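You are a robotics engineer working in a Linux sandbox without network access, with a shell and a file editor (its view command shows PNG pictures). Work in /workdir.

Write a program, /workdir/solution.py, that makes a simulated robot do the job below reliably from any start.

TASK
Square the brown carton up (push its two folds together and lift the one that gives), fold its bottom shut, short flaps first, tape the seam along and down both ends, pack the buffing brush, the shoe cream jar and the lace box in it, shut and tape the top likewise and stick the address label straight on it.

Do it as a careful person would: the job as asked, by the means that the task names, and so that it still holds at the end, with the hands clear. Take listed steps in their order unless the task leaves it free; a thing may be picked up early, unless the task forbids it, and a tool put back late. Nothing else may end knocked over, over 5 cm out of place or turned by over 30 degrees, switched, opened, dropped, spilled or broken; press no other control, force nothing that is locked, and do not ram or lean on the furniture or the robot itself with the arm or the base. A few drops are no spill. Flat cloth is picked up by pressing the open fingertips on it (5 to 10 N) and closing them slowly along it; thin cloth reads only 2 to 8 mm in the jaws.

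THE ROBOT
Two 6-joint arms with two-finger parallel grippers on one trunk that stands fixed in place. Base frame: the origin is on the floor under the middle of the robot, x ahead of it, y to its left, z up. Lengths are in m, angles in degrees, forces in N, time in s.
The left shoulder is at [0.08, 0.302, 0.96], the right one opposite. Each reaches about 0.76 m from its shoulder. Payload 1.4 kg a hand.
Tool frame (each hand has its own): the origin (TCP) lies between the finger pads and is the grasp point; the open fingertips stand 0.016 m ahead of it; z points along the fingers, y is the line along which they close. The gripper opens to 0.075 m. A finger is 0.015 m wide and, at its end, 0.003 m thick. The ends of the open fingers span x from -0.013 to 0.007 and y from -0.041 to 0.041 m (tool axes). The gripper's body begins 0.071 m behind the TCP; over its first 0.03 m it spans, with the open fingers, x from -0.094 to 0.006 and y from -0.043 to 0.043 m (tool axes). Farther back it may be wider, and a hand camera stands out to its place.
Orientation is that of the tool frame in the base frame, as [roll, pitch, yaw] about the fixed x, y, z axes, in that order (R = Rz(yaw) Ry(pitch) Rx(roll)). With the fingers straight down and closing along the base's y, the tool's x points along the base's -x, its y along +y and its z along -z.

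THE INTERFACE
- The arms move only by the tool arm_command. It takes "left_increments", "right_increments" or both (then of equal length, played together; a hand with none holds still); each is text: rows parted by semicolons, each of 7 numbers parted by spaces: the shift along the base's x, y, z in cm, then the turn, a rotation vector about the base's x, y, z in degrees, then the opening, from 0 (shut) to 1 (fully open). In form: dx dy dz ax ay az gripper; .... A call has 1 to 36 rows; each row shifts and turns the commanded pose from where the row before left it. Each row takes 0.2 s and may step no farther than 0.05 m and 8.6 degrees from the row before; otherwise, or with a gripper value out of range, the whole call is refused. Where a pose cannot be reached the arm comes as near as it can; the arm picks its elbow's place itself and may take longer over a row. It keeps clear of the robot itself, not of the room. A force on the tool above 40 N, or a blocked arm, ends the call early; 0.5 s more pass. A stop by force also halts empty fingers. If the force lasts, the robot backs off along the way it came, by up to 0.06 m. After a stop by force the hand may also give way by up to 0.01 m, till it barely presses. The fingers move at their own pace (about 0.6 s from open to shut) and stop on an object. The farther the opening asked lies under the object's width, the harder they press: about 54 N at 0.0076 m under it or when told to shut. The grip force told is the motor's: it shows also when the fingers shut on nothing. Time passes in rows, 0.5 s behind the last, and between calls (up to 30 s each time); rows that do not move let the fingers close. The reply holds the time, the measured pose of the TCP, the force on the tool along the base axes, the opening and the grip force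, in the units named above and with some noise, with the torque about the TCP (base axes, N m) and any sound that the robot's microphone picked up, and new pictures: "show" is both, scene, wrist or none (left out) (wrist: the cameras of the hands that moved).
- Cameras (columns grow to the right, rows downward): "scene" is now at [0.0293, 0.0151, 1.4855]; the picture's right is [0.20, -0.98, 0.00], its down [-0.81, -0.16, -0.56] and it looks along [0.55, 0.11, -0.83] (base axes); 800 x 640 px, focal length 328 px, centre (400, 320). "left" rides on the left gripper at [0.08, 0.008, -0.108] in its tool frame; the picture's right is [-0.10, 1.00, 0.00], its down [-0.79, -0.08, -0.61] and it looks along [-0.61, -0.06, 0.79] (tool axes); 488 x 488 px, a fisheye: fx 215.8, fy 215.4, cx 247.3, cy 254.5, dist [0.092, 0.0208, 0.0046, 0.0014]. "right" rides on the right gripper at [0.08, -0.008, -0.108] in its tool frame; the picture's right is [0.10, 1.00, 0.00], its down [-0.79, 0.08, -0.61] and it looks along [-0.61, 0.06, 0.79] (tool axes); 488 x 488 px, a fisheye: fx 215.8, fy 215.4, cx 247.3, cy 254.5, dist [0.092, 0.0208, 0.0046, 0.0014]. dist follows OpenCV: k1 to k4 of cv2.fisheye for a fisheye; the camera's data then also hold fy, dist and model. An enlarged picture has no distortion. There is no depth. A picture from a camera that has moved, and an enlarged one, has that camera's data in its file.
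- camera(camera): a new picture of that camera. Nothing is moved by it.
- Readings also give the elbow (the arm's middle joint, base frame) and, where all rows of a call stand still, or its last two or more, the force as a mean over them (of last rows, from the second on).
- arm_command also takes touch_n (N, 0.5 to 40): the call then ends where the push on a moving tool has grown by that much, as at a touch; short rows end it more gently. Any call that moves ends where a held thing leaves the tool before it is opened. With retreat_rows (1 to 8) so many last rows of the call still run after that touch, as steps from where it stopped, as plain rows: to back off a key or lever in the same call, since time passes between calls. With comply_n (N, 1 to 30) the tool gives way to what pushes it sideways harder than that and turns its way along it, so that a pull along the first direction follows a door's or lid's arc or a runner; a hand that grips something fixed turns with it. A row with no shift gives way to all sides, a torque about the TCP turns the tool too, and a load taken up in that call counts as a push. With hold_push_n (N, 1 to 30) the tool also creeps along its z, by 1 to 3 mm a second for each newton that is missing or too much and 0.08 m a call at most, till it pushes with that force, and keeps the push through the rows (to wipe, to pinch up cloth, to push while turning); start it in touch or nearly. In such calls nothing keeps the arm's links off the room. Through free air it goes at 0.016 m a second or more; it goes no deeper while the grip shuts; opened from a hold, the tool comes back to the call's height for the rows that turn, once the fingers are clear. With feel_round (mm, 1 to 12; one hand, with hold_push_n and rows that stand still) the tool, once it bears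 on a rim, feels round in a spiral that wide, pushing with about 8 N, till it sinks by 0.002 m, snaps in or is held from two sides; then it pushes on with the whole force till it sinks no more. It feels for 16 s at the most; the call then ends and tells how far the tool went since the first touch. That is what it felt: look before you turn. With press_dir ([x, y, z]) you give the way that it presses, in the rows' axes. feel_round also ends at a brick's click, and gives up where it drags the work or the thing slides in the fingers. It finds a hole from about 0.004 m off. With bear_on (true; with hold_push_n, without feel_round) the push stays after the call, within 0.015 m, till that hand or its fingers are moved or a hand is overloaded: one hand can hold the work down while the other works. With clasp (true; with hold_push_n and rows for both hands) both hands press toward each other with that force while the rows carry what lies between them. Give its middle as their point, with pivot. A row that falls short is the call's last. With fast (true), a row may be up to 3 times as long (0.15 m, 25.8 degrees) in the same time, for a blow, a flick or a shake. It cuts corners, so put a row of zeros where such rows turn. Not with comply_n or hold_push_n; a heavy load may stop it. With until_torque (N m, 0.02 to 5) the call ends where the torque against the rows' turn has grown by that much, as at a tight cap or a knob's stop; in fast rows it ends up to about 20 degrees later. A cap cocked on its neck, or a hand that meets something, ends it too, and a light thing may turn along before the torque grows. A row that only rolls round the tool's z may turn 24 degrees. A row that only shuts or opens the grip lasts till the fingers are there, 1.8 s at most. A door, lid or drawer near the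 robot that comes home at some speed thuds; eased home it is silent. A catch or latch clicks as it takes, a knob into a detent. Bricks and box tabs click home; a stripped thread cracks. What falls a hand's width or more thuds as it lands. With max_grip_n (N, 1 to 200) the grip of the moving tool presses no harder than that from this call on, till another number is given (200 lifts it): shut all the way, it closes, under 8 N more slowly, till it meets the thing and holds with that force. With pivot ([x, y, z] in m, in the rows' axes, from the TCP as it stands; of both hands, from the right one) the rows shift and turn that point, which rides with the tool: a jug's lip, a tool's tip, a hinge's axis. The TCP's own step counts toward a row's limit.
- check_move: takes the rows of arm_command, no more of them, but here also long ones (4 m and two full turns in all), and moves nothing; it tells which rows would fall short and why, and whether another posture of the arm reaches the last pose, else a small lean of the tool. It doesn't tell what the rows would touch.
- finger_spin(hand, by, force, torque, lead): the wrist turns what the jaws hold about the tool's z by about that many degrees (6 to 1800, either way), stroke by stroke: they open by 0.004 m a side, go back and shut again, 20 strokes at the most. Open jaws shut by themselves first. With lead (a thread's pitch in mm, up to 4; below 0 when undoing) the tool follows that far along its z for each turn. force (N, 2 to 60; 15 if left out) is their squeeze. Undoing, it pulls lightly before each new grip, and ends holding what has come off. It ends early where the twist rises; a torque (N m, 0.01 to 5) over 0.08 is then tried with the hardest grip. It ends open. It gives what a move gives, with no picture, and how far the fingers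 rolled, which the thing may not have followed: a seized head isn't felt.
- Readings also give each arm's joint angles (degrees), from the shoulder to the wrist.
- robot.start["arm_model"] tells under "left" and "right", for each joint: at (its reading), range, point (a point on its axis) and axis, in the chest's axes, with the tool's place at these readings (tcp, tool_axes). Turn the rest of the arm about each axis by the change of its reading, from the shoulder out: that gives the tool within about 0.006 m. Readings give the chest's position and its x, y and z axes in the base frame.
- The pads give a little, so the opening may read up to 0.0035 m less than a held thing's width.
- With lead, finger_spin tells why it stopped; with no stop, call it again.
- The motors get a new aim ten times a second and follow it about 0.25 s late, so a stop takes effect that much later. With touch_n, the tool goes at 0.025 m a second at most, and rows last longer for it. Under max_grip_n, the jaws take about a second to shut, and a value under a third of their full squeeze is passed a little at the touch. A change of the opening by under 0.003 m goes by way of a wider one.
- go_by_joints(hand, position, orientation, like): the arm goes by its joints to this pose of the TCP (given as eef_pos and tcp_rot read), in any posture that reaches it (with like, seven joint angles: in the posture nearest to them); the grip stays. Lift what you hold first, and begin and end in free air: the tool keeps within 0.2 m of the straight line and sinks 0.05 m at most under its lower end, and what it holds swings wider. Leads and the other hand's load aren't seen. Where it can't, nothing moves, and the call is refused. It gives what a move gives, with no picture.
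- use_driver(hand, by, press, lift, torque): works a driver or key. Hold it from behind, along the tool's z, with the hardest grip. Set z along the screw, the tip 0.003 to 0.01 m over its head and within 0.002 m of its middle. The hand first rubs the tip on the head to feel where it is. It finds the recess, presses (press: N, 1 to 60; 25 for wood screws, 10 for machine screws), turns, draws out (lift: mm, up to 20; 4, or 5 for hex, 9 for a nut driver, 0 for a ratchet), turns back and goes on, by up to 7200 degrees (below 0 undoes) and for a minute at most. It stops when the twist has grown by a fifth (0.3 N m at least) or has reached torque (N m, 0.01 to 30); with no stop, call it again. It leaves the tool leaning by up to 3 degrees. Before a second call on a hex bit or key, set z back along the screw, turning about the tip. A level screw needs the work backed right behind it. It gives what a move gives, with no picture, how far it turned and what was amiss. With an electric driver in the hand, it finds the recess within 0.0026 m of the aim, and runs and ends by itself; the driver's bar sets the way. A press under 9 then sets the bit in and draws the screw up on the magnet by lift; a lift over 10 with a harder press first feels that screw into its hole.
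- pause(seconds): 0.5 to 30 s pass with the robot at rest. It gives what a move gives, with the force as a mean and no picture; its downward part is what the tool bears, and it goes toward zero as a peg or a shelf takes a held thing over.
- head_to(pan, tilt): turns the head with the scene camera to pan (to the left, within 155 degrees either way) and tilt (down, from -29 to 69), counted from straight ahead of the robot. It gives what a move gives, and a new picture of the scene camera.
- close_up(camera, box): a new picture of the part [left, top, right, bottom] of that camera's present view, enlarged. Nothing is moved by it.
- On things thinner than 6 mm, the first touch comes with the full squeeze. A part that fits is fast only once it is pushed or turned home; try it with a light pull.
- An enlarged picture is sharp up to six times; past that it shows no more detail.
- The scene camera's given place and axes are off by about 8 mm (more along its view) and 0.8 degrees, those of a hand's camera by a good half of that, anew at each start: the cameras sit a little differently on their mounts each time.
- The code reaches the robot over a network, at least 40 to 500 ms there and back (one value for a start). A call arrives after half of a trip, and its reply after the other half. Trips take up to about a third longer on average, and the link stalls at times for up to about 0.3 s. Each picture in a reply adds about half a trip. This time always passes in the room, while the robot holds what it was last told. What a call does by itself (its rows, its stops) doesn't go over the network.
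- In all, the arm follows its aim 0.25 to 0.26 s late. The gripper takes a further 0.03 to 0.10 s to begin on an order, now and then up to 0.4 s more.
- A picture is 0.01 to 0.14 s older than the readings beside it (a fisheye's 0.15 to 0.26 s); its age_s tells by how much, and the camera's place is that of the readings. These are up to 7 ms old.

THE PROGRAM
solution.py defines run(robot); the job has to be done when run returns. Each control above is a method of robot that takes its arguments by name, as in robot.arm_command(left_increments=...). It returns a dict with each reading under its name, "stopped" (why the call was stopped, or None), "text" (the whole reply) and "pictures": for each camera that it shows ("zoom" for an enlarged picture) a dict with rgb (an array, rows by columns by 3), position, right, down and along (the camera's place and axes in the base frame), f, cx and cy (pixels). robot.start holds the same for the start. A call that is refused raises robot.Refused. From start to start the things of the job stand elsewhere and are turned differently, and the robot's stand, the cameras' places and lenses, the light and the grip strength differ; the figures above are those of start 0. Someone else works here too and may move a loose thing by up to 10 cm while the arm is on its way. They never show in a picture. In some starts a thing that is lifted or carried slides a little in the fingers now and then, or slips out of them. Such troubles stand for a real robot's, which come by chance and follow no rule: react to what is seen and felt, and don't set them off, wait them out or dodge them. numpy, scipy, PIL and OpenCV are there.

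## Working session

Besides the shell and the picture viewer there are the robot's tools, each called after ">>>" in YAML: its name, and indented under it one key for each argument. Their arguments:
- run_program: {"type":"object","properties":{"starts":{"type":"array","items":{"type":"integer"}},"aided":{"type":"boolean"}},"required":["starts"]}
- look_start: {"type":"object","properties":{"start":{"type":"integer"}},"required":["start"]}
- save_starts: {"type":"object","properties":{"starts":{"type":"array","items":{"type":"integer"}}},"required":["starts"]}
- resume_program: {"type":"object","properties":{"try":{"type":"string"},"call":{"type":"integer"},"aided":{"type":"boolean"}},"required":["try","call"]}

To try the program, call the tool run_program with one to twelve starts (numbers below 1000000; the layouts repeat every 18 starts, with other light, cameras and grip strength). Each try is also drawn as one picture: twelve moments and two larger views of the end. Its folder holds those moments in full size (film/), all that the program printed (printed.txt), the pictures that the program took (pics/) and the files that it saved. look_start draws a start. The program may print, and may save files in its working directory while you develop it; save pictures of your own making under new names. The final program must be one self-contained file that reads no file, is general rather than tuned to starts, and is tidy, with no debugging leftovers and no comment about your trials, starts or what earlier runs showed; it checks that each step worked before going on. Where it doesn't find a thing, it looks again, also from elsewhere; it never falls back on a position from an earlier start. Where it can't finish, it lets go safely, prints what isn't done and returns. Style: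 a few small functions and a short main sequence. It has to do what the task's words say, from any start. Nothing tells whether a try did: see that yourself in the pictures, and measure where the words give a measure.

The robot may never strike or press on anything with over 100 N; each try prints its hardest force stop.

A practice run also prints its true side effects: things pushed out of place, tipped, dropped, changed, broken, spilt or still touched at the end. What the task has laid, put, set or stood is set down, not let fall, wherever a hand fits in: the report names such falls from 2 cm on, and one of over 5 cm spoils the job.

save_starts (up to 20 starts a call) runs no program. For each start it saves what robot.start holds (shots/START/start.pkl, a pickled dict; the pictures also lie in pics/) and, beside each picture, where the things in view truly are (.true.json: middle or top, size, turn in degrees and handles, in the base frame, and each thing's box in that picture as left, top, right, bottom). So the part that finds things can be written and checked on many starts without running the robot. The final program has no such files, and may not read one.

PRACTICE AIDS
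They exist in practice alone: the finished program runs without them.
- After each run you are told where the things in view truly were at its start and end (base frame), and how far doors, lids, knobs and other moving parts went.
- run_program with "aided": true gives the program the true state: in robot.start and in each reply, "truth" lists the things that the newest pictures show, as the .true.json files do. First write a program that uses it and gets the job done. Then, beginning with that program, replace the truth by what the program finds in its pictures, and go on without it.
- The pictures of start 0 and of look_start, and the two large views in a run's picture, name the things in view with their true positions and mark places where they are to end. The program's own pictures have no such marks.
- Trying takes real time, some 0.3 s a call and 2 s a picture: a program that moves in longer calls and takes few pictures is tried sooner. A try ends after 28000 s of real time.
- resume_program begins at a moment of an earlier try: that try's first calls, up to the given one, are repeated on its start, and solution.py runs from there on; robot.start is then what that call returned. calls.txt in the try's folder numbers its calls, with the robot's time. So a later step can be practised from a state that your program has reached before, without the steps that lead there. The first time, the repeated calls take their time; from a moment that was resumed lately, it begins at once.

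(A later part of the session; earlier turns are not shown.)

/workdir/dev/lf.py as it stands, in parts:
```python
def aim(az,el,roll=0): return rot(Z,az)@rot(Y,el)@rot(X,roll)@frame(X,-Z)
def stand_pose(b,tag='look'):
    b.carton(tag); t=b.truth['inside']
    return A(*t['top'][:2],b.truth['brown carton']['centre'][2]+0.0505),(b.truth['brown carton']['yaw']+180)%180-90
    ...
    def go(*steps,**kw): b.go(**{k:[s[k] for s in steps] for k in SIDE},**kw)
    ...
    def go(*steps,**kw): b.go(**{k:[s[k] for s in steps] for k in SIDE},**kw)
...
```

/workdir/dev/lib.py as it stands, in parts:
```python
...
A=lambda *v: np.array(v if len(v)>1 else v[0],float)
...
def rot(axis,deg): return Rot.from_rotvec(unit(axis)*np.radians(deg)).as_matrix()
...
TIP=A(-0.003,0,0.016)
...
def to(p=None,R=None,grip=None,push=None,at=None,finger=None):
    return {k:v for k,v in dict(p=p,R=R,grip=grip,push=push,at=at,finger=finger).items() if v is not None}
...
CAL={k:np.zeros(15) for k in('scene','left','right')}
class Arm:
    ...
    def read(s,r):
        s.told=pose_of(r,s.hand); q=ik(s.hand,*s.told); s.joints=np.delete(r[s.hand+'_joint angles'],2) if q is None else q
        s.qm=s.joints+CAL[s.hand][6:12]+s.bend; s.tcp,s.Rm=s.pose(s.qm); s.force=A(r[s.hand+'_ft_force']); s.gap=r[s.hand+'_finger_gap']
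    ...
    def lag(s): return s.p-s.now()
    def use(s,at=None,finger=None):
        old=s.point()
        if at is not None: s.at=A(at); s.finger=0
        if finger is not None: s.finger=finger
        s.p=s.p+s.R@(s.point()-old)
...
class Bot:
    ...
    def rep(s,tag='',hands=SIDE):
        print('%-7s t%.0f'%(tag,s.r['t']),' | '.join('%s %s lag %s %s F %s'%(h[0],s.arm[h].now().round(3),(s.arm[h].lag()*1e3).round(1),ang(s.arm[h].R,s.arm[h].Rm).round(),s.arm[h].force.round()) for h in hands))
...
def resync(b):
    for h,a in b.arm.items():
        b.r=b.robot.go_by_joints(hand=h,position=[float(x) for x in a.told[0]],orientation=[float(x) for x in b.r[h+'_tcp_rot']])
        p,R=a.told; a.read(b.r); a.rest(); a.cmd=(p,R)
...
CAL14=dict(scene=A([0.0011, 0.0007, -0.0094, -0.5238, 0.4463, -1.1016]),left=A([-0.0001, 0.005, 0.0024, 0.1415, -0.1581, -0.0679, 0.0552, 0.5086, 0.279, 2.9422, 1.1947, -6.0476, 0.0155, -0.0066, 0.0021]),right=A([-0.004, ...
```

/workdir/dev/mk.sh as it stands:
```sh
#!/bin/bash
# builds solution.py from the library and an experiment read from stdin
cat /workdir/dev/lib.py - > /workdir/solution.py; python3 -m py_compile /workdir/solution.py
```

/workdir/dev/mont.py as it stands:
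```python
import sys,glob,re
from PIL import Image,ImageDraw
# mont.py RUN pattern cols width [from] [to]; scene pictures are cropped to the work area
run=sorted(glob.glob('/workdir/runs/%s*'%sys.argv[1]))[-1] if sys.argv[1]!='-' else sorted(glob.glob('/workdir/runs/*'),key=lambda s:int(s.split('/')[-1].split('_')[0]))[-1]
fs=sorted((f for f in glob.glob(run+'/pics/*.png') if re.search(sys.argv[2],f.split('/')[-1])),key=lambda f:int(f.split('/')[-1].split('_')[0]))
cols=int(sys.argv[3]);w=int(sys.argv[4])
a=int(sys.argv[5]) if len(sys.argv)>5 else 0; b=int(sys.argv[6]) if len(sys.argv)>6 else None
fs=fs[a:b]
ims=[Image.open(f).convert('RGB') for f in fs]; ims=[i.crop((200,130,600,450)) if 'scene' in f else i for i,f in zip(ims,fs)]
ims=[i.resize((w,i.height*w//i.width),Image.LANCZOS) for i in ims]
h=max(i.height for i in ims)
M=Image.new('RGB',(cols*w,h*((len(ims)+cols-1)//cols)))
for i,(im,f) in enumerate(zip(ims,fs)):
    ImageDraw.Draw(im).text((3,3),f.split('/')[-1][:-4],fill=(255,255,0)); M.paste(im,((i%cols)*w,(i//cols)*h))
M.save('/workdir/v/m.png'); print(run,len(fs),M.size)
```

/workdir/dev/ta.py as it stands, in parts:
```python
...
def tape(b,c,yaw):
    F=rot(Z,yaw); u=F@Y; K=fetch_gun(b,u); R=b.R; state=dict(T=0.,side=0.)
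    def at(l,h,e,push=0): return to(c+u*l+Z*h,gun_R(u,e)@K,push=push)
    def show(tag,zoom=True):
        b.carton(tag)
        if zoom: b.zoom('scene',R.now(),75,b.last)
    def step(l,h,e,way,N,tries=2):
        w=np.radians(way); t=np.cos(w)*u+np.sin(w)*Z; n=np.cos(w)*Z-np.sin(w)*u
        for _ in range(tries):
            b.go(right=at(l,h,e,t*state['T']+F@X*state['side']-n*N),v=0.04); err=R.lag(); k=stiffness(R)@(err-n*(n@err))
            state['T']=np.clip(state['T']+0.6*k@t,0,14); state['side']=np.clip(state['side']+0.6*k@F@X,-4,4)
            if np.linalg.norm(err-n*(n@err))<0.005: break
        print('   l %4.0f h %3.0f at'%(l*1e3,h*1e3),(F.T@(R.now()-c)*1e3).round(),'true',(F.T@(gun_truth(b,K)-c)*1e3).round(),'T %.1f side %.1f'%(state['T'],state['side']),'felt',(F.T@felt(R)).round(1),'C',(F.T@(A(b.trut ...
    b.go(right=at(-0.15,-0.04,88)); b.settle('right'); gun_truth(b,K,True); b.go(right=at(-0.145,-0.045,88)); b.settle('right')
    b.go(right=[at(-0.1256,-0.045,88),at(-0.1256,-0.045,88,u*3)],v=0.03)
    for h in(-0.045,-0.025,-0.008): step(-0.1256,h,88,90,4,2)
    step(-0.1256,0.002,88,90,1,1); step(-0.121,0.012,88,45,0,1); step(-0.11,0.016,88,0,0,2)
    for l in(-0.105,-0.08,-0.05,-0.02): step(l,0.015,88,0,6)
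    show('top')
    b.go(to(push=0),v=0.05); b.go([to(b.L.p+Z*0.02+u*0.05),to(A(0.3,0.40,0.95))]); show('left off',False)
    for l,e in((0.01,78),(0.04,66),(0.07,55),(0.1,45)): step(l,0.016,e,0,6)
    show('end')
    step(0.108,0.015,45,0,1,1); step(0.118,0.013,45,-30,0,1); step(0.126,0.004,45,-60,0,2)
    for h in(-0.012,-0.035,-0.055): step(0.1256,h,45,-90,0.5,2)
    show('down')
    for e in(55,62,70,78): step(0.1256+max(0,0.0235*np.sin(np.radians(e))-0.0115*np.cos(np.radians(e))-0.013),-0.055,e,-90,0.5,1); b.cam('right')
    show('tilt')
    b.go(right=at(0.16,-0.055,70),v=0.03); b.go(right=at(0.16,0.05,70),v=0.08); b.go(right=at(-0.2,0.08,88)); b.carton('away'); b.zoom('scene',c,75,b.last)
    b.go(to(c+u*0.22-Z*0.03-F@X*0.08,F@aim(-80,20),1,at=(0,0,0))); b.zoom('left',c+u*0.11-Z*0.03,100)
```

>>> resume_program:
  try: "050_start14"
  call: 156
  aided: true

```text
start 14: the program ran to its end; ended at 411 s after 109 calls; force stops 1, the hardest at 40 N; side effects: care carton is still touched; care carton back bottom is still touched; care carton front top is still touched; care gun is still touched; picture: runs/055_start14/film.png
truly, at the start (base frame, m): buffing brush middle [0.392, 0.166, 0.757], turned -3.0 degrees; brown carton inside top [0.372, -0.023, 0.818], turned -85.0 degrees; shoe cream jar middle [0.402, -0.534, 0.76], turned -166.0 degrees; lace box middle [0.396, 0.291, 0.752], turned 132.0 degrees; address label middle [0.518, 0.237, 0.815], turned -98.0 degrees; brown carton back bottom flap middle [0.341, -0.176, 0.751], turned to 0.0 degrees (shut 90.0, open 0.0); brown carton front bottom flap middle [0.328, -0.027, 0.742], turned to 0.0 degrees (shut 90.0, open 0.0); brown carton left bottom flap middle [0.329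, 0.009, 0.748], turned to 0.0 degrees (shut 90.0, open 0.0); brown carton back wall middle [0.429, -0.169, 0.751], turned to 178.0 degrees (shut 90.0, open 0.0); brown carton left wall middle [0.413, 0.016, 0.748], turned to 2.0 degrees (shut 90.0, open 0.0); brown carton back top flap middle [0.518, -0.161, 0.751], turned to 0.0 degrees (shut 90.0, open 0.0); brown carton front top flap middle [0.505, -0.012, 0.742], turned to 0.0 degrees (shut 90.0, open 0.0); brown carton left top flap middle [0.498, 0.023, 0.748], turned to 0.0 degrees (shut 90.0, open 0.0); label feeder middle [0.543, 0.233, 0.777], turned -98.0 degrees; red tape gun middle [0.556, -0.381, 0.769], turned 8.0 degrees; leaflet middle [0.736, -0.05, 0.873], turned -89.0 degrees
truly, at the end (base frame, m): brown carton middle [0.178, 0.02, 0.817], turned -180.0 degrees; brown carton inside top [0.249, 0.065, 0.847], turned -180.0 degrees; shoe cream jar middle [0.394, -0.531, 0.761], turned -166.0 degrees; lace box middle [0.404, 0.304, 0.752], turned 128.0 degrees; address label middle [0.516, 0.245, 0.815], turned -102.0 degrees; brown carton back bottom flap middle [0.29, 0.086, 0.857], turned to 65.9 degrees (shut 90.0, open 0.0); red tape gun middle [0.531, -0.261, 1.132], turned 138.0 degrees; brown carton right bottom flap middle [0.22, 0.067, 0.911], turned to 88.7 degrees (shut 90.0, open 0.0); brown carton front bottom flap middle [0.206, 0.094, 0.828], turned to 51.9 degrees (shut 90.0, open 0.0); brown carton back wall middle [0.322, 0.02, 0.871], turned to 87.7 degrees (shut 90.0, open 0.0); brown carton right wall middle [0.207, 0.02, 0.947], turned to 92.3 degrees (shut 90.0, open 0.0); brown carton left bottom flap middle [0.28, 0.067, 0.777], turned to 89.1 degrees (shut 90.0, open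 0.0); brown carton back top flap middle [0.323, -0.069, 0.871], turned to -0.9 degrees (shut 90.0, open 0.0); brown carton right top flap middle [0.207, -0.065, 0.946], turned to 1.5 degrees (shut 90.0, open 0.0); brown carton front top flap middle [0.179, -0.069, 0.817], turned to 0.8 degrees (shut 90.0, open 0.0); brown carton left top flap middle [0.294, -0.065, 0.741], turned to 1.2 degrees (shut 90.0, open 0.0)
truly, parts that move: brown carton back bottom flap turns from 90 (shut) to 0 (open) degrees: 0 at the start, 0 to 90.7 on the way, 65.9 at the end; brown carton front bottom flap turns from 90 (shut) to 0 (open) degrees: 0 at the start, 0 to 90.7 on the way, 51.9 at the end; brown carton left bottom flap turns from 90 (shut) to 0 (open) degrees: 0 at the start, 0 to 95.9 on the way, 89.1 at the end; brown carton back wall turns from 90 (shut) to 0 (open) degrees: 178 at the start, 87.7 to 178 on the way, 87.7 at the end; brown carton left wall turns from 90 (shut) to 0 (open) degrees: 2 at the start, 2 to 92.3 on the way, 92.3 at the end; brown carton back top flap turns from 90 (shut) to 0 (open) degrees: 0 at the start, -1 to 1.3 on the way, -0.9 at the end; brown carton front top flap turns from 90 (shut) to 0 (open) degrees: 0 at the start, -0.8 to 4.7 on the way, 0.8 at the end; brown carton left top flap turns from 90 (shut) to 0 (open) degrees: 0 at the start, 0 to 2.6 on the way, 1.2 at the end
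p); the commanded pose is now the measured one']
   l  -20 h  15 at [ 28. -32.  54.] true [ 17. -15.  48.] T 11.1 side -1.0 felt [0. 0. 0.] C [-18. 148.   7.]
top C [0.303, -0.005, 0.9] -59.0 90 Kb:80 Kw:90 fb:83 ft:5 lb:89 lt:3 lw:90 rb:89 rw:90
left off C [0.29, 0.085, 0.854] 12.0 91 Kb:52 Kw:91 fb:52 lb:88 rb:88 rt:2 rw:89
   l   10 h  16 at [-27.  73. -24.] true [-33.  79. -28.] T 0.0 side 4.0 felt [-0.7 -2.5  2.8] C [ 33. 276. -64.]
   l   40 h  16 at [-21.  76. -24.] true [-27.  73. -27.] T 0.0 side 4.0 felt [ 2.7 -2.9  0.4] C [ 33. 276. -64.]
   l   70 h  16 at [-11. 112. -23.] true [-17. 114. -26.] T 0.0 side 4.0 felt [ 4.1 -3.1  0.1] C [ 33. 276. -64.]
   l  100 h  16 at [ -1. 149. -27.] true [ -6. 151. -31.] T 0.0 side 4.0 felt [ 3.5 -2.8  0.9] C [ 33. 276. -64.]
end C [0.228, 0.225, 0.853] 168.0 90 Kb:52 Kw:90 fb:52 lb:87 lw:90 rb:87 rt:2 rw:90
   l  108 h  15 at [  3. 152.  -8.] true [ -1. 153. -10.] T 0.0 side 4.0 felt [ 4.9 -3.3  2. ] C [ 33. 276. -64.]
   l  118 h  13 at [  6. 162.  -0.] true [  2. 162.  -1.] T 0.0 side 4.0 felt [ 5.  -3.5  1.4] C [ 33. 276. -64.]
   l  126 h   4 at [  5. 167.  -5.] true [  0. 166.  -6.] T 0.0 side 0.7 felt [ 4.  -3.7  0.4] C [ 33. 276. -64.]
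   l  126 h -12 at [ -8. 153. -25.] true [-12. 149. -24.] T 0.0 side 2.8 felt [ 6.4 -4.2  0.5] C [ 33. 276. -64.]
   l  126 h -35 at [ -2. 158. -43.] true [ -7. 155. -43.] T 0.0 side 2.5 felt [ 6.3 -4.3 -0.2] C [ 33. 276. -64.]
   l  126 h -55 at [ -1. 159. -63.] true [ -6. 158. -63.] T 0.0 side 2.5 felt [ 6.3 -4.3 -0.1] C [ 33. 276. -64.]
down C [0.193, 0.241, 0.824] 180.0 72 Kb:52 Kw:90 fb:52 lb:87 lw:90 rb:87 rt:2 rw:90
   l  126 h -55 at [  0. 156. -62.] true [ -5. 156. -63.] T 0.0 side 1.7 felt [ 4.3 -3.1  0.5] C [ 33. 276. -64.]
   l  128 h -55 at [ -4. 155. -62.] true [ -9. 153. -64.] T 0.0 side 1.6 felt [ 4.  -3.   0.3] C [ 33. 276. -64.]
   l  131 h -55 at [ -4. 157. -59.] true [ -9. 156. -62.] T 0.0 side 2.0 felt [ 3.5 -2.7  0. ] C [ 33. 276. -64.]
   l  133 h -55 at [  1. 158. -54.] true [ -4. 157. -56.] T 0.0 side 2.0 felt [ 1.9 -2.4  0.9] C [ 33. 276. -64.]
tilt C [0.193, 0.241, 0.824] 180.0 72 Kb:52 Kw:90 fb:52 lb:87 lt:1 lw:90 rb:87 rt:2 rw:90
away C [0.193, 0.241, 0.824] 180.0 72 Kb:52 Kw:90 fb:52 lb:87 lt:1 lw:90 rb:87 rt:2 rw:90
!! limit left [ 40. -36. 180. -37.  77.   2.] [0.2601 0.1017 0.8885]
   >> t410 ["left hand out of reach, approached as far as the arm can: row 8 (row 8: the arm would meet the robot's body; short by 0.019 m and 4.0 degrees)"]
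```

```bash
cd /workdir; head -30 runs/055_start14/printed.txt | cut -c1-260; python3 dev/mont.py 055_start14 scene 4 480 3 15
```

```text
look C [0.368, -0.094, 0.866] -62.0 90 Kb:78 Kt:1 Kw:91 fb:80 lb:89 lw:89 rb:89 rw:89
look C [0.366, -0.092, 0.868] -62.0 90 Kb:90 Kw:91 fb:90 lb:90 lw:89 rb:90 rw:89
        t294 l [0.402 0.012 0.928] lag [-3.1  1.4 -3.7] [ 0.  0. -0.] F [ 2. -3. 13.] | r [ 0.347 -0.331  1.002] lag [-0.   0.  -0.1] [0. 0. 0.] F [-1.  0.  0.]
gun [0.491, -0.479, 0.769] -105.0 0
margin 35.52707636551888 28.1074358260732
at      t304 r [ 0.484 -0.429  0.763] lag [ 1.8 -0.2  3.7] [ 0. -0. -0.] F [ 0. -0.  0.]
gap 0.0219 51.9 [-0.5, 0.0, -0.4]
   >> t325 ['heard: rip']
   l -126 h -45 at [   4. -126.  -38.] true [   3. -123.  -38.] T 0.0 side 1.2 felt [ 1.6  4.  -1.7] C [-1.  5. -2.]
   l -126 h -25 at [   9. -124.  -17.] true [   7. -119.  -17.] T 0.3 side -0.4 felt [-1.   3.7  0.4] C [-1.  7. -1.]
   >> t332 ['heard: rip']
   l -126 h  -8 at [   2. -122.   -5.] true [  -0. -117.   -6.] T 0.2 side -0.5 felt [-0.7  3.7  0.2] C [-1.  9. -0.]
   l -126 h   2 at [  -2. -118.    2.] true [  -5. -117.    2.] T 0.0 side -0.0 felt [-0.1  0.4 -0.3] C [-1.  9. -0.]
   l -121 h  12 at [   1. -117.   13.] true [   1. -116.   13.] T 0.0 side 0.0 felt [-0.6 -0.4  0.3] C [-1.  9. -0.]
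   l -110 h  16 at [   4. -109.   21.] true [   3. -109.   20.] T 0.0 side -1.1 felt [-0.3 -0.1 -0.2] C [-1.  9. -0.]
   l -105 h  15 at [ -13. -120.  -11.] true [ -16. -120.  -13.] T 2.7 side 4.0 felt [ 0.8  2.8 -0.7] C [-0.  6. -2.]
   l  -80 h  15 at [  -5. -113.   -4.] true [  -8. -113.   -7.] T 6.3 side 4.0 felt [-0.5  6.9 -0.2] C [-1. 15.  3.]
   l  -50 h  15 at [  7. -85.  13.] true [  2. -91.  10.] T 10.0 side 3.0 felt [ 0.8 11.  -3.2] C [-1. 38. 12.]
   >> t349 ['heard: rip']
   >> t351 ['heard: snap', 'stopped in row 2 (left hand): the force on the tool passed its limit at 40 N (the readings are from after the stop); the commanded pose is now the measured one']
   l  -20 h  15 at [ 28. -32.  54.] true [ 17. -15.  48.] T 11.1 side -1.0 felt [0. 0. 0.] C [-18. 148.   7.]
top C [0.303, -0.005, 0.9] -59.0 90 Kb:80 Kw:90 fb:83 ft:5 lb:89 lt:3 lw:90 rb:89 rw:90
left off C [0.29, 0.085, 0.854] 12.0 91 Kb:52 Kw:91 fb:52 lb:88 rb:88 rt:2 rw:89
   l   10 h  16 at [-27.  73. -24.] true [-33.  79. -28.] T 0.0 side 4.0 felt [-0.7 -2.5  2.8] C [ 33. 276. -64.]
   l   40 h  16 at [-21.  76. -24.] true [-27.  73. -27.] T 0.0 side 4.0 felt [ 2.7 -2.9  0.4] C [ 33. 276. -64.]
   l   70 h  16 at [-11. 112. -23.] true [-17. 114. -26.] T 0.0 side 4.0 felt [ 4.1 -3.1  0.1] C [ 33. 276. -64.]
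   l  100 h  16 at [ -1. 149. -27.] true [ -6. 151. -31.] T 0.0 side 4.0 felt [ 3.5 -2.8  0.9] C [ 33. 276. -64.]
end C [0.228, 0.225, 0.853] 168.0 90 Kb:52 Kw:90 fb:52 lb:87 lw:90 rb:87 rt:2 rw:90
   l  108 h  15 at [  3. 152.  -8.] true [ -1. 153. -10.] T 0.0 side 4.0 felt [ 4.9 -3.3  2. ] C [ 33. 276. -64.]
   l  118 h  13 at [  6. 162.  -0.] true [  2. 162.  -1.] T 0.0 side 4.0 felt [ 5.  -3.5  1.4] C [ 33. 276. -64.]
/workdir/runs/055_start14 12 (1920, 1152)
```

View /workdir/v/m.png

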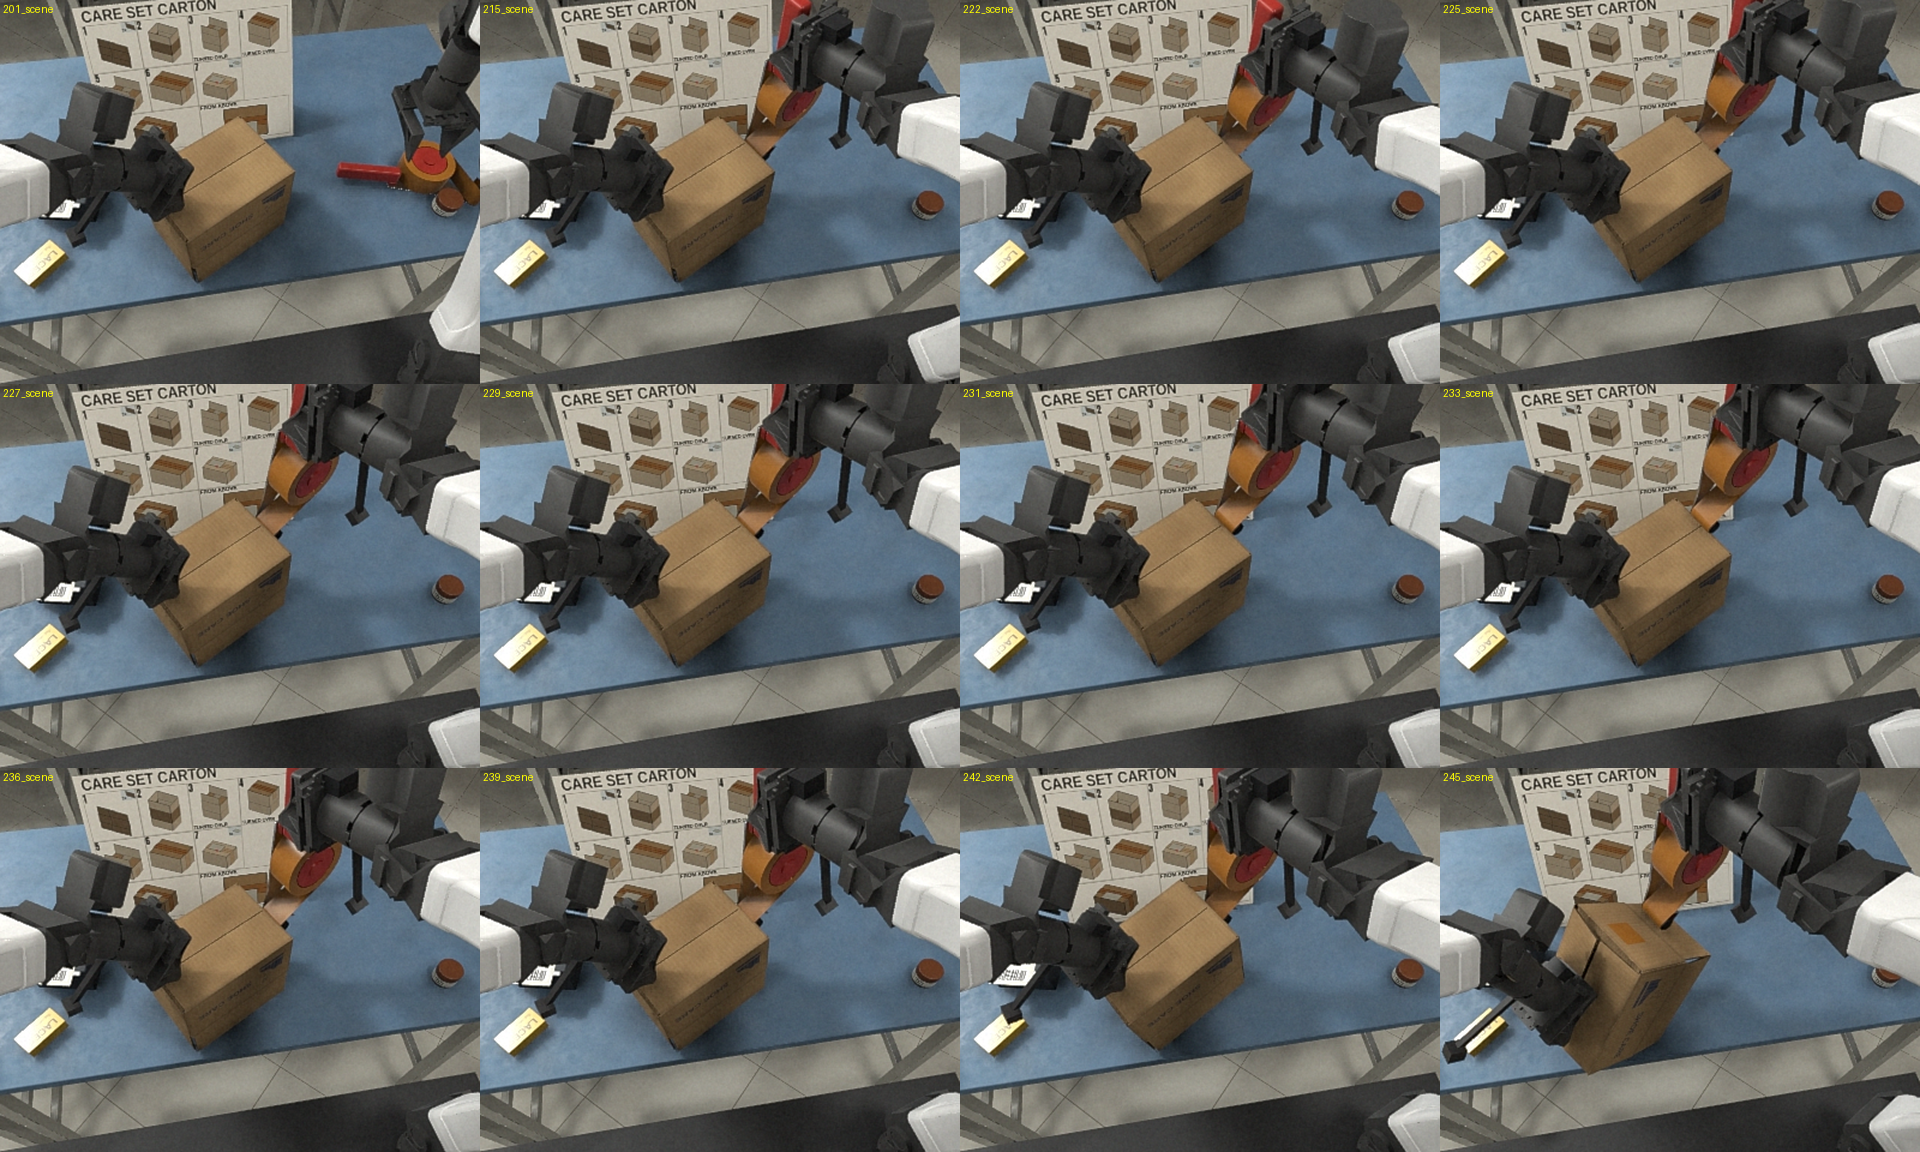

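```bash
cd /workdir; python3 - <<'E'
s=open('dev/ta.py').read()
s=s.replace("np.clip(state['T']+0.6*k@t,0,14)","np.clip(state['T']+0.5*k@t,0,2)").replace("np.clip(state['side']+0.6*k@F@X,-4,4)","np.clip(state['side']+0.5*k@F@X,-3,3)")
s=s.replace("""    b.go(right=at(-0.15,-0.04,88)); b.settle""","""        if np.linalg.norm(R.lag())>0.022: show('lost'); raise SystemExit
    b.go(right=at(-0.15,-0.04,88)); b.settle""")
s=s.replace("step(-0.1256,h,88,90,4,2)","step(-0.1256,h,88,90,3.5,2)")
s=s.replace("step(-0.1256,0.002,88,90,1,1); step(-0.121,0.012,88,45,0,1); step(-0.11,0.016,88,0,0,2)","step(-0.1256,0.004,88,90,0,1); step(-0.122,0.018,88,45,0,1); step(-0.096,0.019,88,0,0,2); step(-0.095,0.015,88,0,3,1)")
s=s.replace("for l in(-0.105,-0.08,-0.05,-0.02): step(l,0.015,88,0,6)","for l in(-0.08,-0.06,-0.04): step(l,0.016,88,0,6)")
s=s.replace("for l,e in((0.01,78),(0.04,66),(0.07,55),(0.1,45))","for l,e in((-0.015,85),(0.01,78),(0.04,66),(0.07,55),(0.095,45))")
s=s.replace("step(0.108,0.015,45,0,1,1); step(0.118,0.013,45,-30,0,1); step(0.126,0.004,45,-60,0,2)","step(0.105,0.015,45,0,2,1); step(0.108,0.016,45,0,0,1); step(0.12,0.015,45,-30,0,1); step(0.128,0.004,45,-60,0,2)")
s=s.replace("b.go(to(c+u*0.22-Z*0.03-F@X*0.08,F@aim(-80,20),1,at=(0,0,0)))","b.go(to(c+u*0.24-Z*0.0+F@X*0.02,F@aim(-95,25),1,at=(0,0,0)))")
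open('dev/ta.py','w').write(s)
E
(cat dev/lf.py dev/gun.py dev/ta.py; cat <<'E'
def run(robot):
    CAL.update(CAL14); b=Bot(robot); resync(b); c,yaw=stand_pose(b); F=rot(Z,yaw)
    b.L.use(TIP,0); b.go([to(c+F@A(0,0.08,0.016),F@aim(-90,45),push=-Z*2),to(c+F@A(0,0.04,0.016)),to(c+F@A(0,0.04,0.008),push=-Z*16)],v=0.06)
    c,yaw=stand_pose(b); b.rep(); tape(b,c,yaw)
E
) | dev/mk.sh
```

```text
(no output)
```

>>> resume_program:
  try: "050_start14"
  call: 156
  aided: true

```text
start 14: the program crashed; ended at 298 s after 7 calls; force stops 0; side effects: care carton back bottom is still touched; care carton front bottom is still touched; picture: runs/056_start14/film.png
truly, at the start (base frame, m): buffing brush middle [0.392, 0.166, 0.757], turned -3.0 degrees; brown carton inside top [0.372, -0.023, 0.818], turned -85.0 degrees; shoe cream jar middle [0.402, -0.534, 0.76], turned -166.0 degrees; lace box middle [0.396, 0.291, 0.752], turned 132.0 degrees; address label middle [0.518, 0.237, 0.815], turned -98.0 degrees; brown carton back bottom flap middle [0.341, -0.176, 0.751], turned to 0.0 degrees (shut 90.0, open 0.0); brown carton front bottom flap middle [0.328, -0.027, 0.742], turned to 0.0 degrees (shut 90.0, open 0.0); brown carton left bottom flap middle [0.329, 0.009, 0.748], turned to 0.0 degrees (shut 90.0, open 0.0); brown carton back wall middle [0.429, -0.169, 0.751], turned to 178.0 degrees (shut 90.0, open 0.0); brown carton left wall middle [0.413, 0.016, 0.748], turned to 2.0 degrees (shut 90.0, open 0.0); brown carton back top flap middle [0.518, -0.161, 0.751], turned to 0.0 degrees (shut 90.0, open 0.0); brown carton front top flap middle [0.505, -0.012, 0.742], turned to 0.0 degrees (shut 90.0, open 0.0); brown carton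 left top flap middle [0.498, 0.023, 0.748], turned to 0.0 degrees (shut 90.0, open 0.0); label feeder middle [0.543, 0.233, 0.777], turned -98.0 degrees; red tape gun middle [0.556, -0.381, 0.769], turned 8.0 degrees; leaflet middle [0.736, -0.05, 0.873], turned -89.0 degrees
truly, at the end (base frame, m): brown carton middle [0.367, -0.094, 0.866], turned -62.0 degrees; buffing brush middle [0.359, 0.426, 0.757], turned -6.0 degrees; brown carton inside top [0.435, -0.057, 0.911], turned -62.0 degrees; shoe cream jar middle [0.401, -0.534, 0.76], turned -166.0 degrees; lace box middle [0.396, 0.291, 0.752], turned 132.0 degrees; address label middle [0.516, 0.245, 0.815], turned -102.0 degrees; brown carton left bottom flap middle [0.4, 0.006, 0.913], turned to 90.0 degrees (shut 90.0, open 0.0); brown carton front bottom flap middle [0.401, -0.076, 0.917], turned to 90.3 degrees (shut 90.0, open 0.0); brown carton back bottom flap middle [0.47, -0.041, 0.917], turned to 89.9 degrees (shut 90.0, open 0.0); brown carton left wall middle [0.382, 0.04, 0.866], turned to 89.2 degrees (shut 90.0, open 0.0); brown carton back wall middle [0.503, -0.023, 0.866], turned to 90.8 degrees (shut 90.0, open 0.0); brown carton right bottom flap middle [0.471, -0.123, 0.913], turned to 90.1 degrees (shut 90.0, open 0.0); brown carton left top flap middle [0.383, 0.04, 0.781], turned to 0.8 degrees (shut 90.0, open 0.0); brown carton right wall middle [0.488, -0.157, 0.866], turned to 89.2 degrees (shut 90.0, open 0.0); brown carton back top flap middle [0.503, -0.023, 0.778], turned to 0.6 degrees (shut 90.0, open 0.0); brown carton front top flap middle [0.367, -0.094, 0.778], turned to -0.1 degrees (shut 90.0, open 0.0)
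truly, parts that move: brown carton back bottom flap turns from 90 (shut) to 0 (open) degrees: 0 at the start, 0 to 90.4 on the way, 89.9 at the end; brown carton front bottom flap turns from 90 (shut) to 0 (open) degrees: 0 at the start, 0 to 90.3 on the way, 90.3 at the end; brown carton left bottom flap turns from 90 (shut) to 0 (open) degrees: 0 at the start, 0 to 90.7 on the way, 90 at the end; brown carton back wall turns from 90 (shut) to 0 (open) degrees: 178 at the start, 90.7 to 178 on the way, 90.8 at the end; brown carton left wall turns from 90 (shut) to 0 (open) degrees: 2 at the start, 2 to 89.3 on the way, 89.2 at the end; brown carton back top flap turns from 90 (shut) to 0 (open) degrees: 0 at the start, 0 to 1.3 on the way, 0.6 at the end; brown carton front top flap turns from 90 (shut) to 0 (open) degrees: 0 at the start, -0.8 to 0 on the way, -0.1 at the end; brown carton left top flap turns from 90 (shut) to 0 (open) degrees: 0 at the start, 0 to 0.8 on the way, 0.8 at the end
look C [0.368, -0.094, 0.866] -62.0 90 Kb:80 Kt:1 Kw:91 fb:81 lb:89 lw:89 rb:89 rw:89
look C [0.367, -0.094, 0.866] -62.0 90 Kb:90 Kw:91 fb:90 lb:90 lw:89 rb:90 rw:89
        t295 l [ 0.419 -0.023  0.926] lag [-2.5  0.9 -1.3] [ 0.  1. -0.] F [-1.  0. 16.] | r [ 0.347 -0.331  1.002] lag [-0.   0.1 -0.1] [0. 0. 0.] F [-1.  1.  0.]
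Traceback (most recent call last):
  File "solution.py", line 302, in run
    c,yaw=stand_pose(b); b.rep(); tape(b,c,yaw)
                                  ~~~~^^^^^^^^^
  File "solution.py", line 270, in tape
    F=rot(Z,yaw); u=F@Y; K=fetch_gun(b,u); R=b.R; state=dict(T=0.,side=0.)
                           ~~~~~~~~~^^^^^
  File "solution.py", line 256, in fetch_gun
    p,G,K=take_gun(b,1,10,4); b.go(right=to(p+Z*0.08),v=0.05)
          ~~~~~~~~^^^^^^^^^^
  File "solution.py", line 246, in take_gun
    b.cam(); c,G=gun_pose(b); K=grip_frame(flip,tilt); p=c+G@GRIP; R=b.R
                 ~~~~~~~~^^^
  File "solution.py", line 240, in gun_pose
    t=b.truth['red tape gun']; print('gun',t['centre'],t['yaw'],t['tilt']); return A(t['centre']),rot(Z,t['yaw'])
      ~~~~~~~^^^^^^^^^^^^^^^^
KeyError: 'red tape gun'
```

```bash
cd /workdir; cat runs/056_start14/printed.txt | head -24 | cut -c1-200; python3 dev/mont.py 056_start14 'zoom' 3 640
```

```text
look C [0.368, -0.094, 0.866] -62.0 90 Kb:80 Kt:1 Kw:91 fb:81 lb:89 lw:89 rb:89 rw:89
look C [0.367, -0.094, 0.866] -62.0 90 Kb:90 Kw:91 fb:90 lb:90 lw:89 rb:90 rw:89
        t295 l [ 0.419 -0.023  0.926] lag [-2.5  0.9 -1.3] [ 0.  1. -0.] F [-1.  0. 16.] | r [ 0.347 -0.331  1.002] lag [-0.   0.1 -0.1] [0. 0. 0.] F [-1.  1.  0.]
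Traceback (most recent call last):
  File "solution.py", line 302, in run
    c,yaw=stand_pose(b); b.rep(); tape(b,c,yaw)
                                  ~~~~^^^^^^^^^
  File "solution.py", line 270, in tape
    F=rot(Z,yaw); u=F@Y; K=fetch_gun(b,u); R=b.R; state=dict(T=0.,side=0.)
                           ~~~~~~~~~^^^^^
  File "solution.py", line 256, in fetch_gun
    p,G,K=take_gun(b,1,10,4); b.go(right=to(p+Z*0.08),v=0.05)
          ~~~~~~~~^^^^^^^^^^
  File "solution.py", line 246, in take_gun
    b.cam(); c,G=gun_pose(b); K=grip_frame(flip,tilt); p=c+G@GRIP; R=b.R
                 ~~~~~~~~^^^
  File "solution.py", line 240, in gun_pose
    t=b.truth['red tape gun']; print('gun',t['centre'],t['yaw'],t['tilt']); return A(t['centre']),rot(Z,t['yaw'])
      ~~~~~~~^^^^^^^^^^^^^^^^
KeyError: 'red tape gun'Traceback (most recent call last):
  File "/workdir/dev/mont.py", line 11, in <module>
    h=max(i.height for i in ims)
ValueError: max() iterable argument is empty
```

View /workdir/v/m.png

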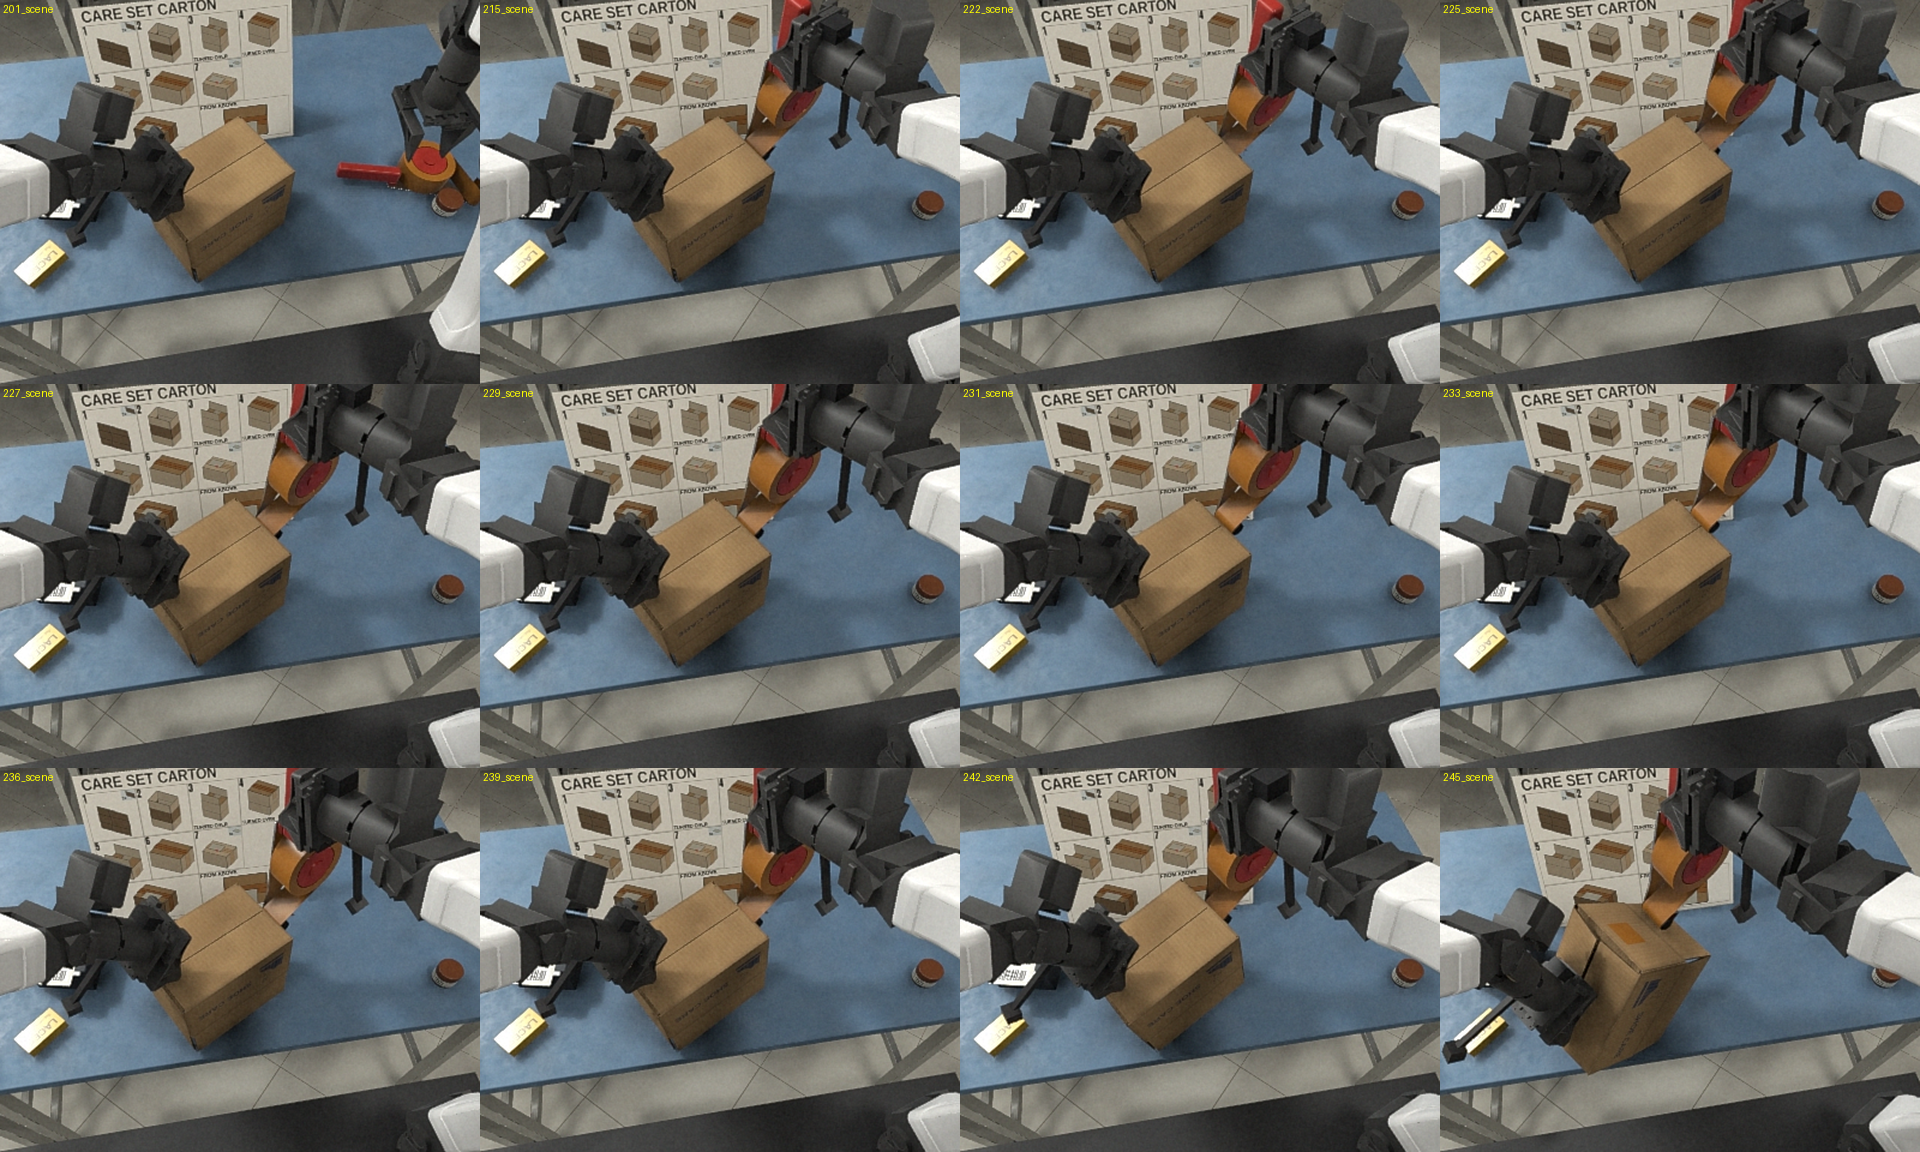

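```bash
cd /workdir; sed -i "s/^    CAL.update(CAL14); b=Bot(robot); resync(b); c,yaw=stand_pose(b); F=rot(Z,yaw)/&; b.truth.setdefault('red tape gun',dict(centre=[0.491,-0.479,0.769],yaw=-105,tilt=0))/" solution.py; tail -5 solution.py | cut -c1-200
```

```text
    b.go(to(c+u*0.24-Z*0.0+F@X*0.02,F@aim(-95,25),1,at=(0,0,0))); b.zoom('left',c+u*0.11-Z*0.03,100)
def run(robot):
    CAL.update(CAL14); b=Bot(robot); resync(b); c,yaw=stand_pose(b); F=rot(Z,yaw); b.truth.setdefault('red tape gun',dict(centre=[0.491,-0.479,0.769],yaw=-105,tilt=0))
    b.L.use(TIP,0); b.go([to(c+F@A(0,0.08,0.016),F@aim(-90,45),push=-Z*2),to(c+F@A(0,0.04,0.016)),to(c+F@A(0,0.04,0.008),push=-Z*16)],v=0.06)
    c,yaw=stand_pose(b); b.rep(); tape(b,c,yaw)
```

>>> resume_program:
  try: "050_start14"
  call: 156
  aided: true

```text
start 14: the program ran to its end; ended at 403 s after 102 calls; force stops 0; side effects: care gun is still touched; picture: runs/057_start14/film.png
truly, at the start (base frame, m): buffing brush middle [0.392, 0.166, 0.757], turned -3.0 degrees; brown carton inside top [0.372, -0.023, 0.818], turned -85.0 degrees; shoe cream jar middle [0.402, -0.534, 0.76], turned -166.0 degrees; lace box middle [0.396, 0.291, 0.752], turned 132.0 degrees; address label middle [0.518, 0.237, 0.815], turned -98.0 degrees; brown carton back bottom flap middle [0.341, -0.176, 0.751], turned to 0.0 degrees (shut 90.0, open 0.0); brown carton front bottom flap middle [0.328, -0.027, 0.742], turned to 0.0 degrees (shut 90.0, open 0.0); brown carton left bottom flap middle [0.329, 0.009, 0.748], turned to 0.0 degrees (shut 90.0, open 0.0); brown carton back wall middle [0.429, -0.169, 0.751], turned to 178.0 degrees (shut 90.0, open 0.0); brown carton left wall middle [0.413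, 0.016, 0.748], turned to 2.0 degrees (shut 90.0, open 0.0); brown carton back top flap middle [0.518, -0.161, 0.751], turned to 0.0 degrees (shut 90.0, open 0.0); brown carton front top flap middle [0.505, -0.012, 0.742], turned to 0.0 degrees (shut 90.0, open 0.0); brown carton left top flap middle [0.498, 0.023, 0.748], turned to 0.0 degrees (shut 90.0, open 0.0); label feeder middle [0.543, 0.233, 0.777], turned -98.0 degrees; red tape gun middle [0.556, -0.381, 0.769], turned 8.0 degrees; leaflet middle [0.736, -0.05, 0.873], turned -89.0 degrees
truly, at the end (base frame, m): brown carton middle [0.38, -0.12, 0.866], turned -61.0 degrees; buffing brush middle [0.359, 0.426, 0.757], turned -6.0 degrees; brown carton inside top [0.447, -0.083, 0.911], turned -61.0 degrees; shoe cream jar middle [0.395, -0.532, 0.761], turned -167.0 degrees; lace box middle [0.396, 0.291, 0.752], turned 132.0 degrees; address label middle [0.516, 0.245, 0.815], turned -102.0 degrees; red tape gun middle [0.547, -0.27, 1.141], turned -50.0 degrees; brown carton left wall middle [0.394, 0.014, 0.866], turned to 89.1 degrees (shut 90.0, open 0.0); brown carton left bottom flap middle [0.412, -0.019, 0.913], turned to 90.0 degrees (shut 90.0, open 0.0); brown carton left top flap middle [0.394, 0.014, 0.782], turned to 0.7 degrees (shut 90.0, open 0.0); label feeder middle [0.542, 0.239, 0.777], turned -102.0 degrees; brown carton back bottom flap middle [0.482, -0.066, 0.917], turned to 90.2 degrees (shut 90.0, open 0.0); brown carton front bottom flap middle [0.413, -0.101, 0.917], turned to 90.3 degrees (shut 90.0, open 0.0); brown carton back wall middle [0.516, -0.048, 0.866], turned to 90.9 degrees (shut 90.0, open 0.0); brown carton right bottom flap middle [0.484, -0.148, 0.913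], turned to 90.0 degrees (shut 90.0, open 0.0); brown carton back top flap middle [0.516, -0.048, 0.778], turned to 0.3 degrees (shut 90.0, open 0.0)
truly, parts that move: brown carton back bottom flap turns from 90 (shut) to 0 (open) degrees: 0 at the start, 0 to 90.4 on the way, 90.2 at the end; brown carton front bottom flap turns from 90 (shut) to 0 (open) degrees: 0 at the start, 0 to 90.3 on the way, 90.3 at the end; brown carton left bottom flap turns from 90 (shut) to 0 (open) degrees: 0 at the start, 0 to 90.7 on the way, 90 at the end; brown carton back wall turns from 90 (shut) to 0 (open) degrees: 178 at the start, 90.7 to 178 on the way, 90.9 at the end; brown carton left wall turns from 90 (shut) to 0 (open) degrees: 2 at the start, 2 to 89.3 on the way, 89.1 at the end; brown carton back top flap turns from 90 (shut) to 0 (open) degrees: 0 at the start, 0 to 1.3 on the way, 0.3 at the end; brown carton front top flap turns from 90 (shut) to 0 (open) degrees: 0 at the start, -0.8 to 0.1 on the way, 0.1 at the end; brown carton left top flap turns from 90 (shut) to 0 (open) degrees: 0 at the start, 0 to 0.8 on the way, 0.7 at the end
  l  -40 h  16 at [  0. -42.  18.] true [ -3. -42.  13.] T 0.9 side -2.3 felt [-1.7  1.1 -6.7] C [ 0.  0. -5.]
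top C [0.366, -0.094, 0.866] -62.0 90 Kb:90 Kw:91 fb:90 lb:90 lw:89 rb:90 rw:89
left off C [0.366, -0.094, 0.866] -62.0 90 Kb:90 Kw:91 fb:90 lb:90 lw:89 rb:90 rw:89
   >> t355 ['heard: rip']
   l  -15 h  16 at [ -1. -10.  19.] true [-6. -8. 14.] T 0.7 side -2.0 felt [-0.8  0.6 -7.4] C [ 0.  0. -5.]
   >> t358 ['heard: rip']
   l   10 h  16 at [-0.  9. 19.] true [-4.  9. 13.] T 0.8 side -2.0 felt [-1.1  0.8 -7. ] C [ 0.  0. -5.]
   >> t360 ['heard: rip']
   l   40 h  16 at [-2. 38. 18.] true [-5. 40. 14.] T 0.8 side -1.7 felt [-0.7  0.6 -7.2] C [ 0.  0. -5.]
   >> t362 ['heard: rip']
   l   70 h  16 at [-4. 68. 18.] true [-4. 69. 13.] T 0.6 side -0.9 felt [ 0.2  0.2 -7.2] C [ 0.  0. -5.]
   >> t364 ['heard: rip']
   l   95 h  16 at [-3. 92. 17.] true [-2. 92. 14.] T 0.7 side -0.4 felt [-0.   0.6 -6.4] C [ 0.  0. -5.]
end C [0.366, -0.094, 0.866] -62.0 90 Kb:90 Kw:91 fb:90 lb:90 lw:89 rb:90
   l  105 h  15 at [ -1. 107.  15.] true [  1. 107.  15.] T 0.4 side -0.0 felt [ 0.3  0.2 -2.3] C [ 0.  0. -5.]
   l  108 h  16 at [  0. 113.  17.] true [  5. 114.  16.] T 0.1 side 0.3 felt [ 0.8 -0.4 -0.5] C [ 0.  0. -5.]
   l  120 h  15 at [  2. 123.  10.] true [  4. 123.  10.] T 0.0 side 0.2 felt [-0.4  0.2  1. ] C [ 0.  0. -5.]
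   l  128 h   4 at [  1. 130.   2.] true [  4. 130.   2.] T 0.0 side -0.1 felt [-0.2  0.   0.4] C [ 0.  0. -5.]
   l  126 h -12 at [  1. 124. -13.] true [  1. 124. -13.] T 0.0 side -0.3 felt [-0.7 -0.1  0.5] C [ 0.  0. -5.]
   l  126 h -35 at [  0. 124. -37.] true [  1. 124. -37.] T 0.0 side -0.5 felt [-1.  -0.   0.7] C [-0. -1. -5.]
   l  126 h -55 at [ -0. 124. -58.] true [  3. 125. -59.] T 0.0 side -0.6 felt [-1.  -0.1  0.8] C [-0. -1. -5.]
down C [0.367, -0.094, 0.866] -62.0 90 Kb:90 Kw:91 fb:90 lb:90 lw:89 rb:90
   l  126 h -55 at [ -0. 121. -58.] true [  1. 123. -60.] T 0.0 side -1.0 felt [-1.9  0.2  1.2] C [-1. -5. -5.]
   l  128 h -55 at [ -3. 124. -60.] true [ -2. 123. -61.] T 0.0 side -0.8 felt [-1.1 -0.2  0.8] C [  0. -13.  -5.]
   l  131 h -55 at [ -2. 126. -60.] true [  0. 125. -62.] T 0.0 side -1.1 felt [-1.8 -0.1  1.4] C [ -0. -21.  -5.]
   l  133 h -55 at [ -1. 132. -57.] true [  0. 130. -59.] T 0.0 side -1.2 felt [-1.3 -0.5  0.3] C [ -1. -29.  -5.]
tilt C [0.38, -0.12, 0.866] -61.0 90 Kb:90 Kw:91 fb:90 lb:90 lw:89 rb:90
   >> t393 ['heard: snap']
away C [0.38, -0.12, 0.866] -61.0 90 Kb:90 Kw:91 fb:90 lb:90 lw:89 rb:90
```

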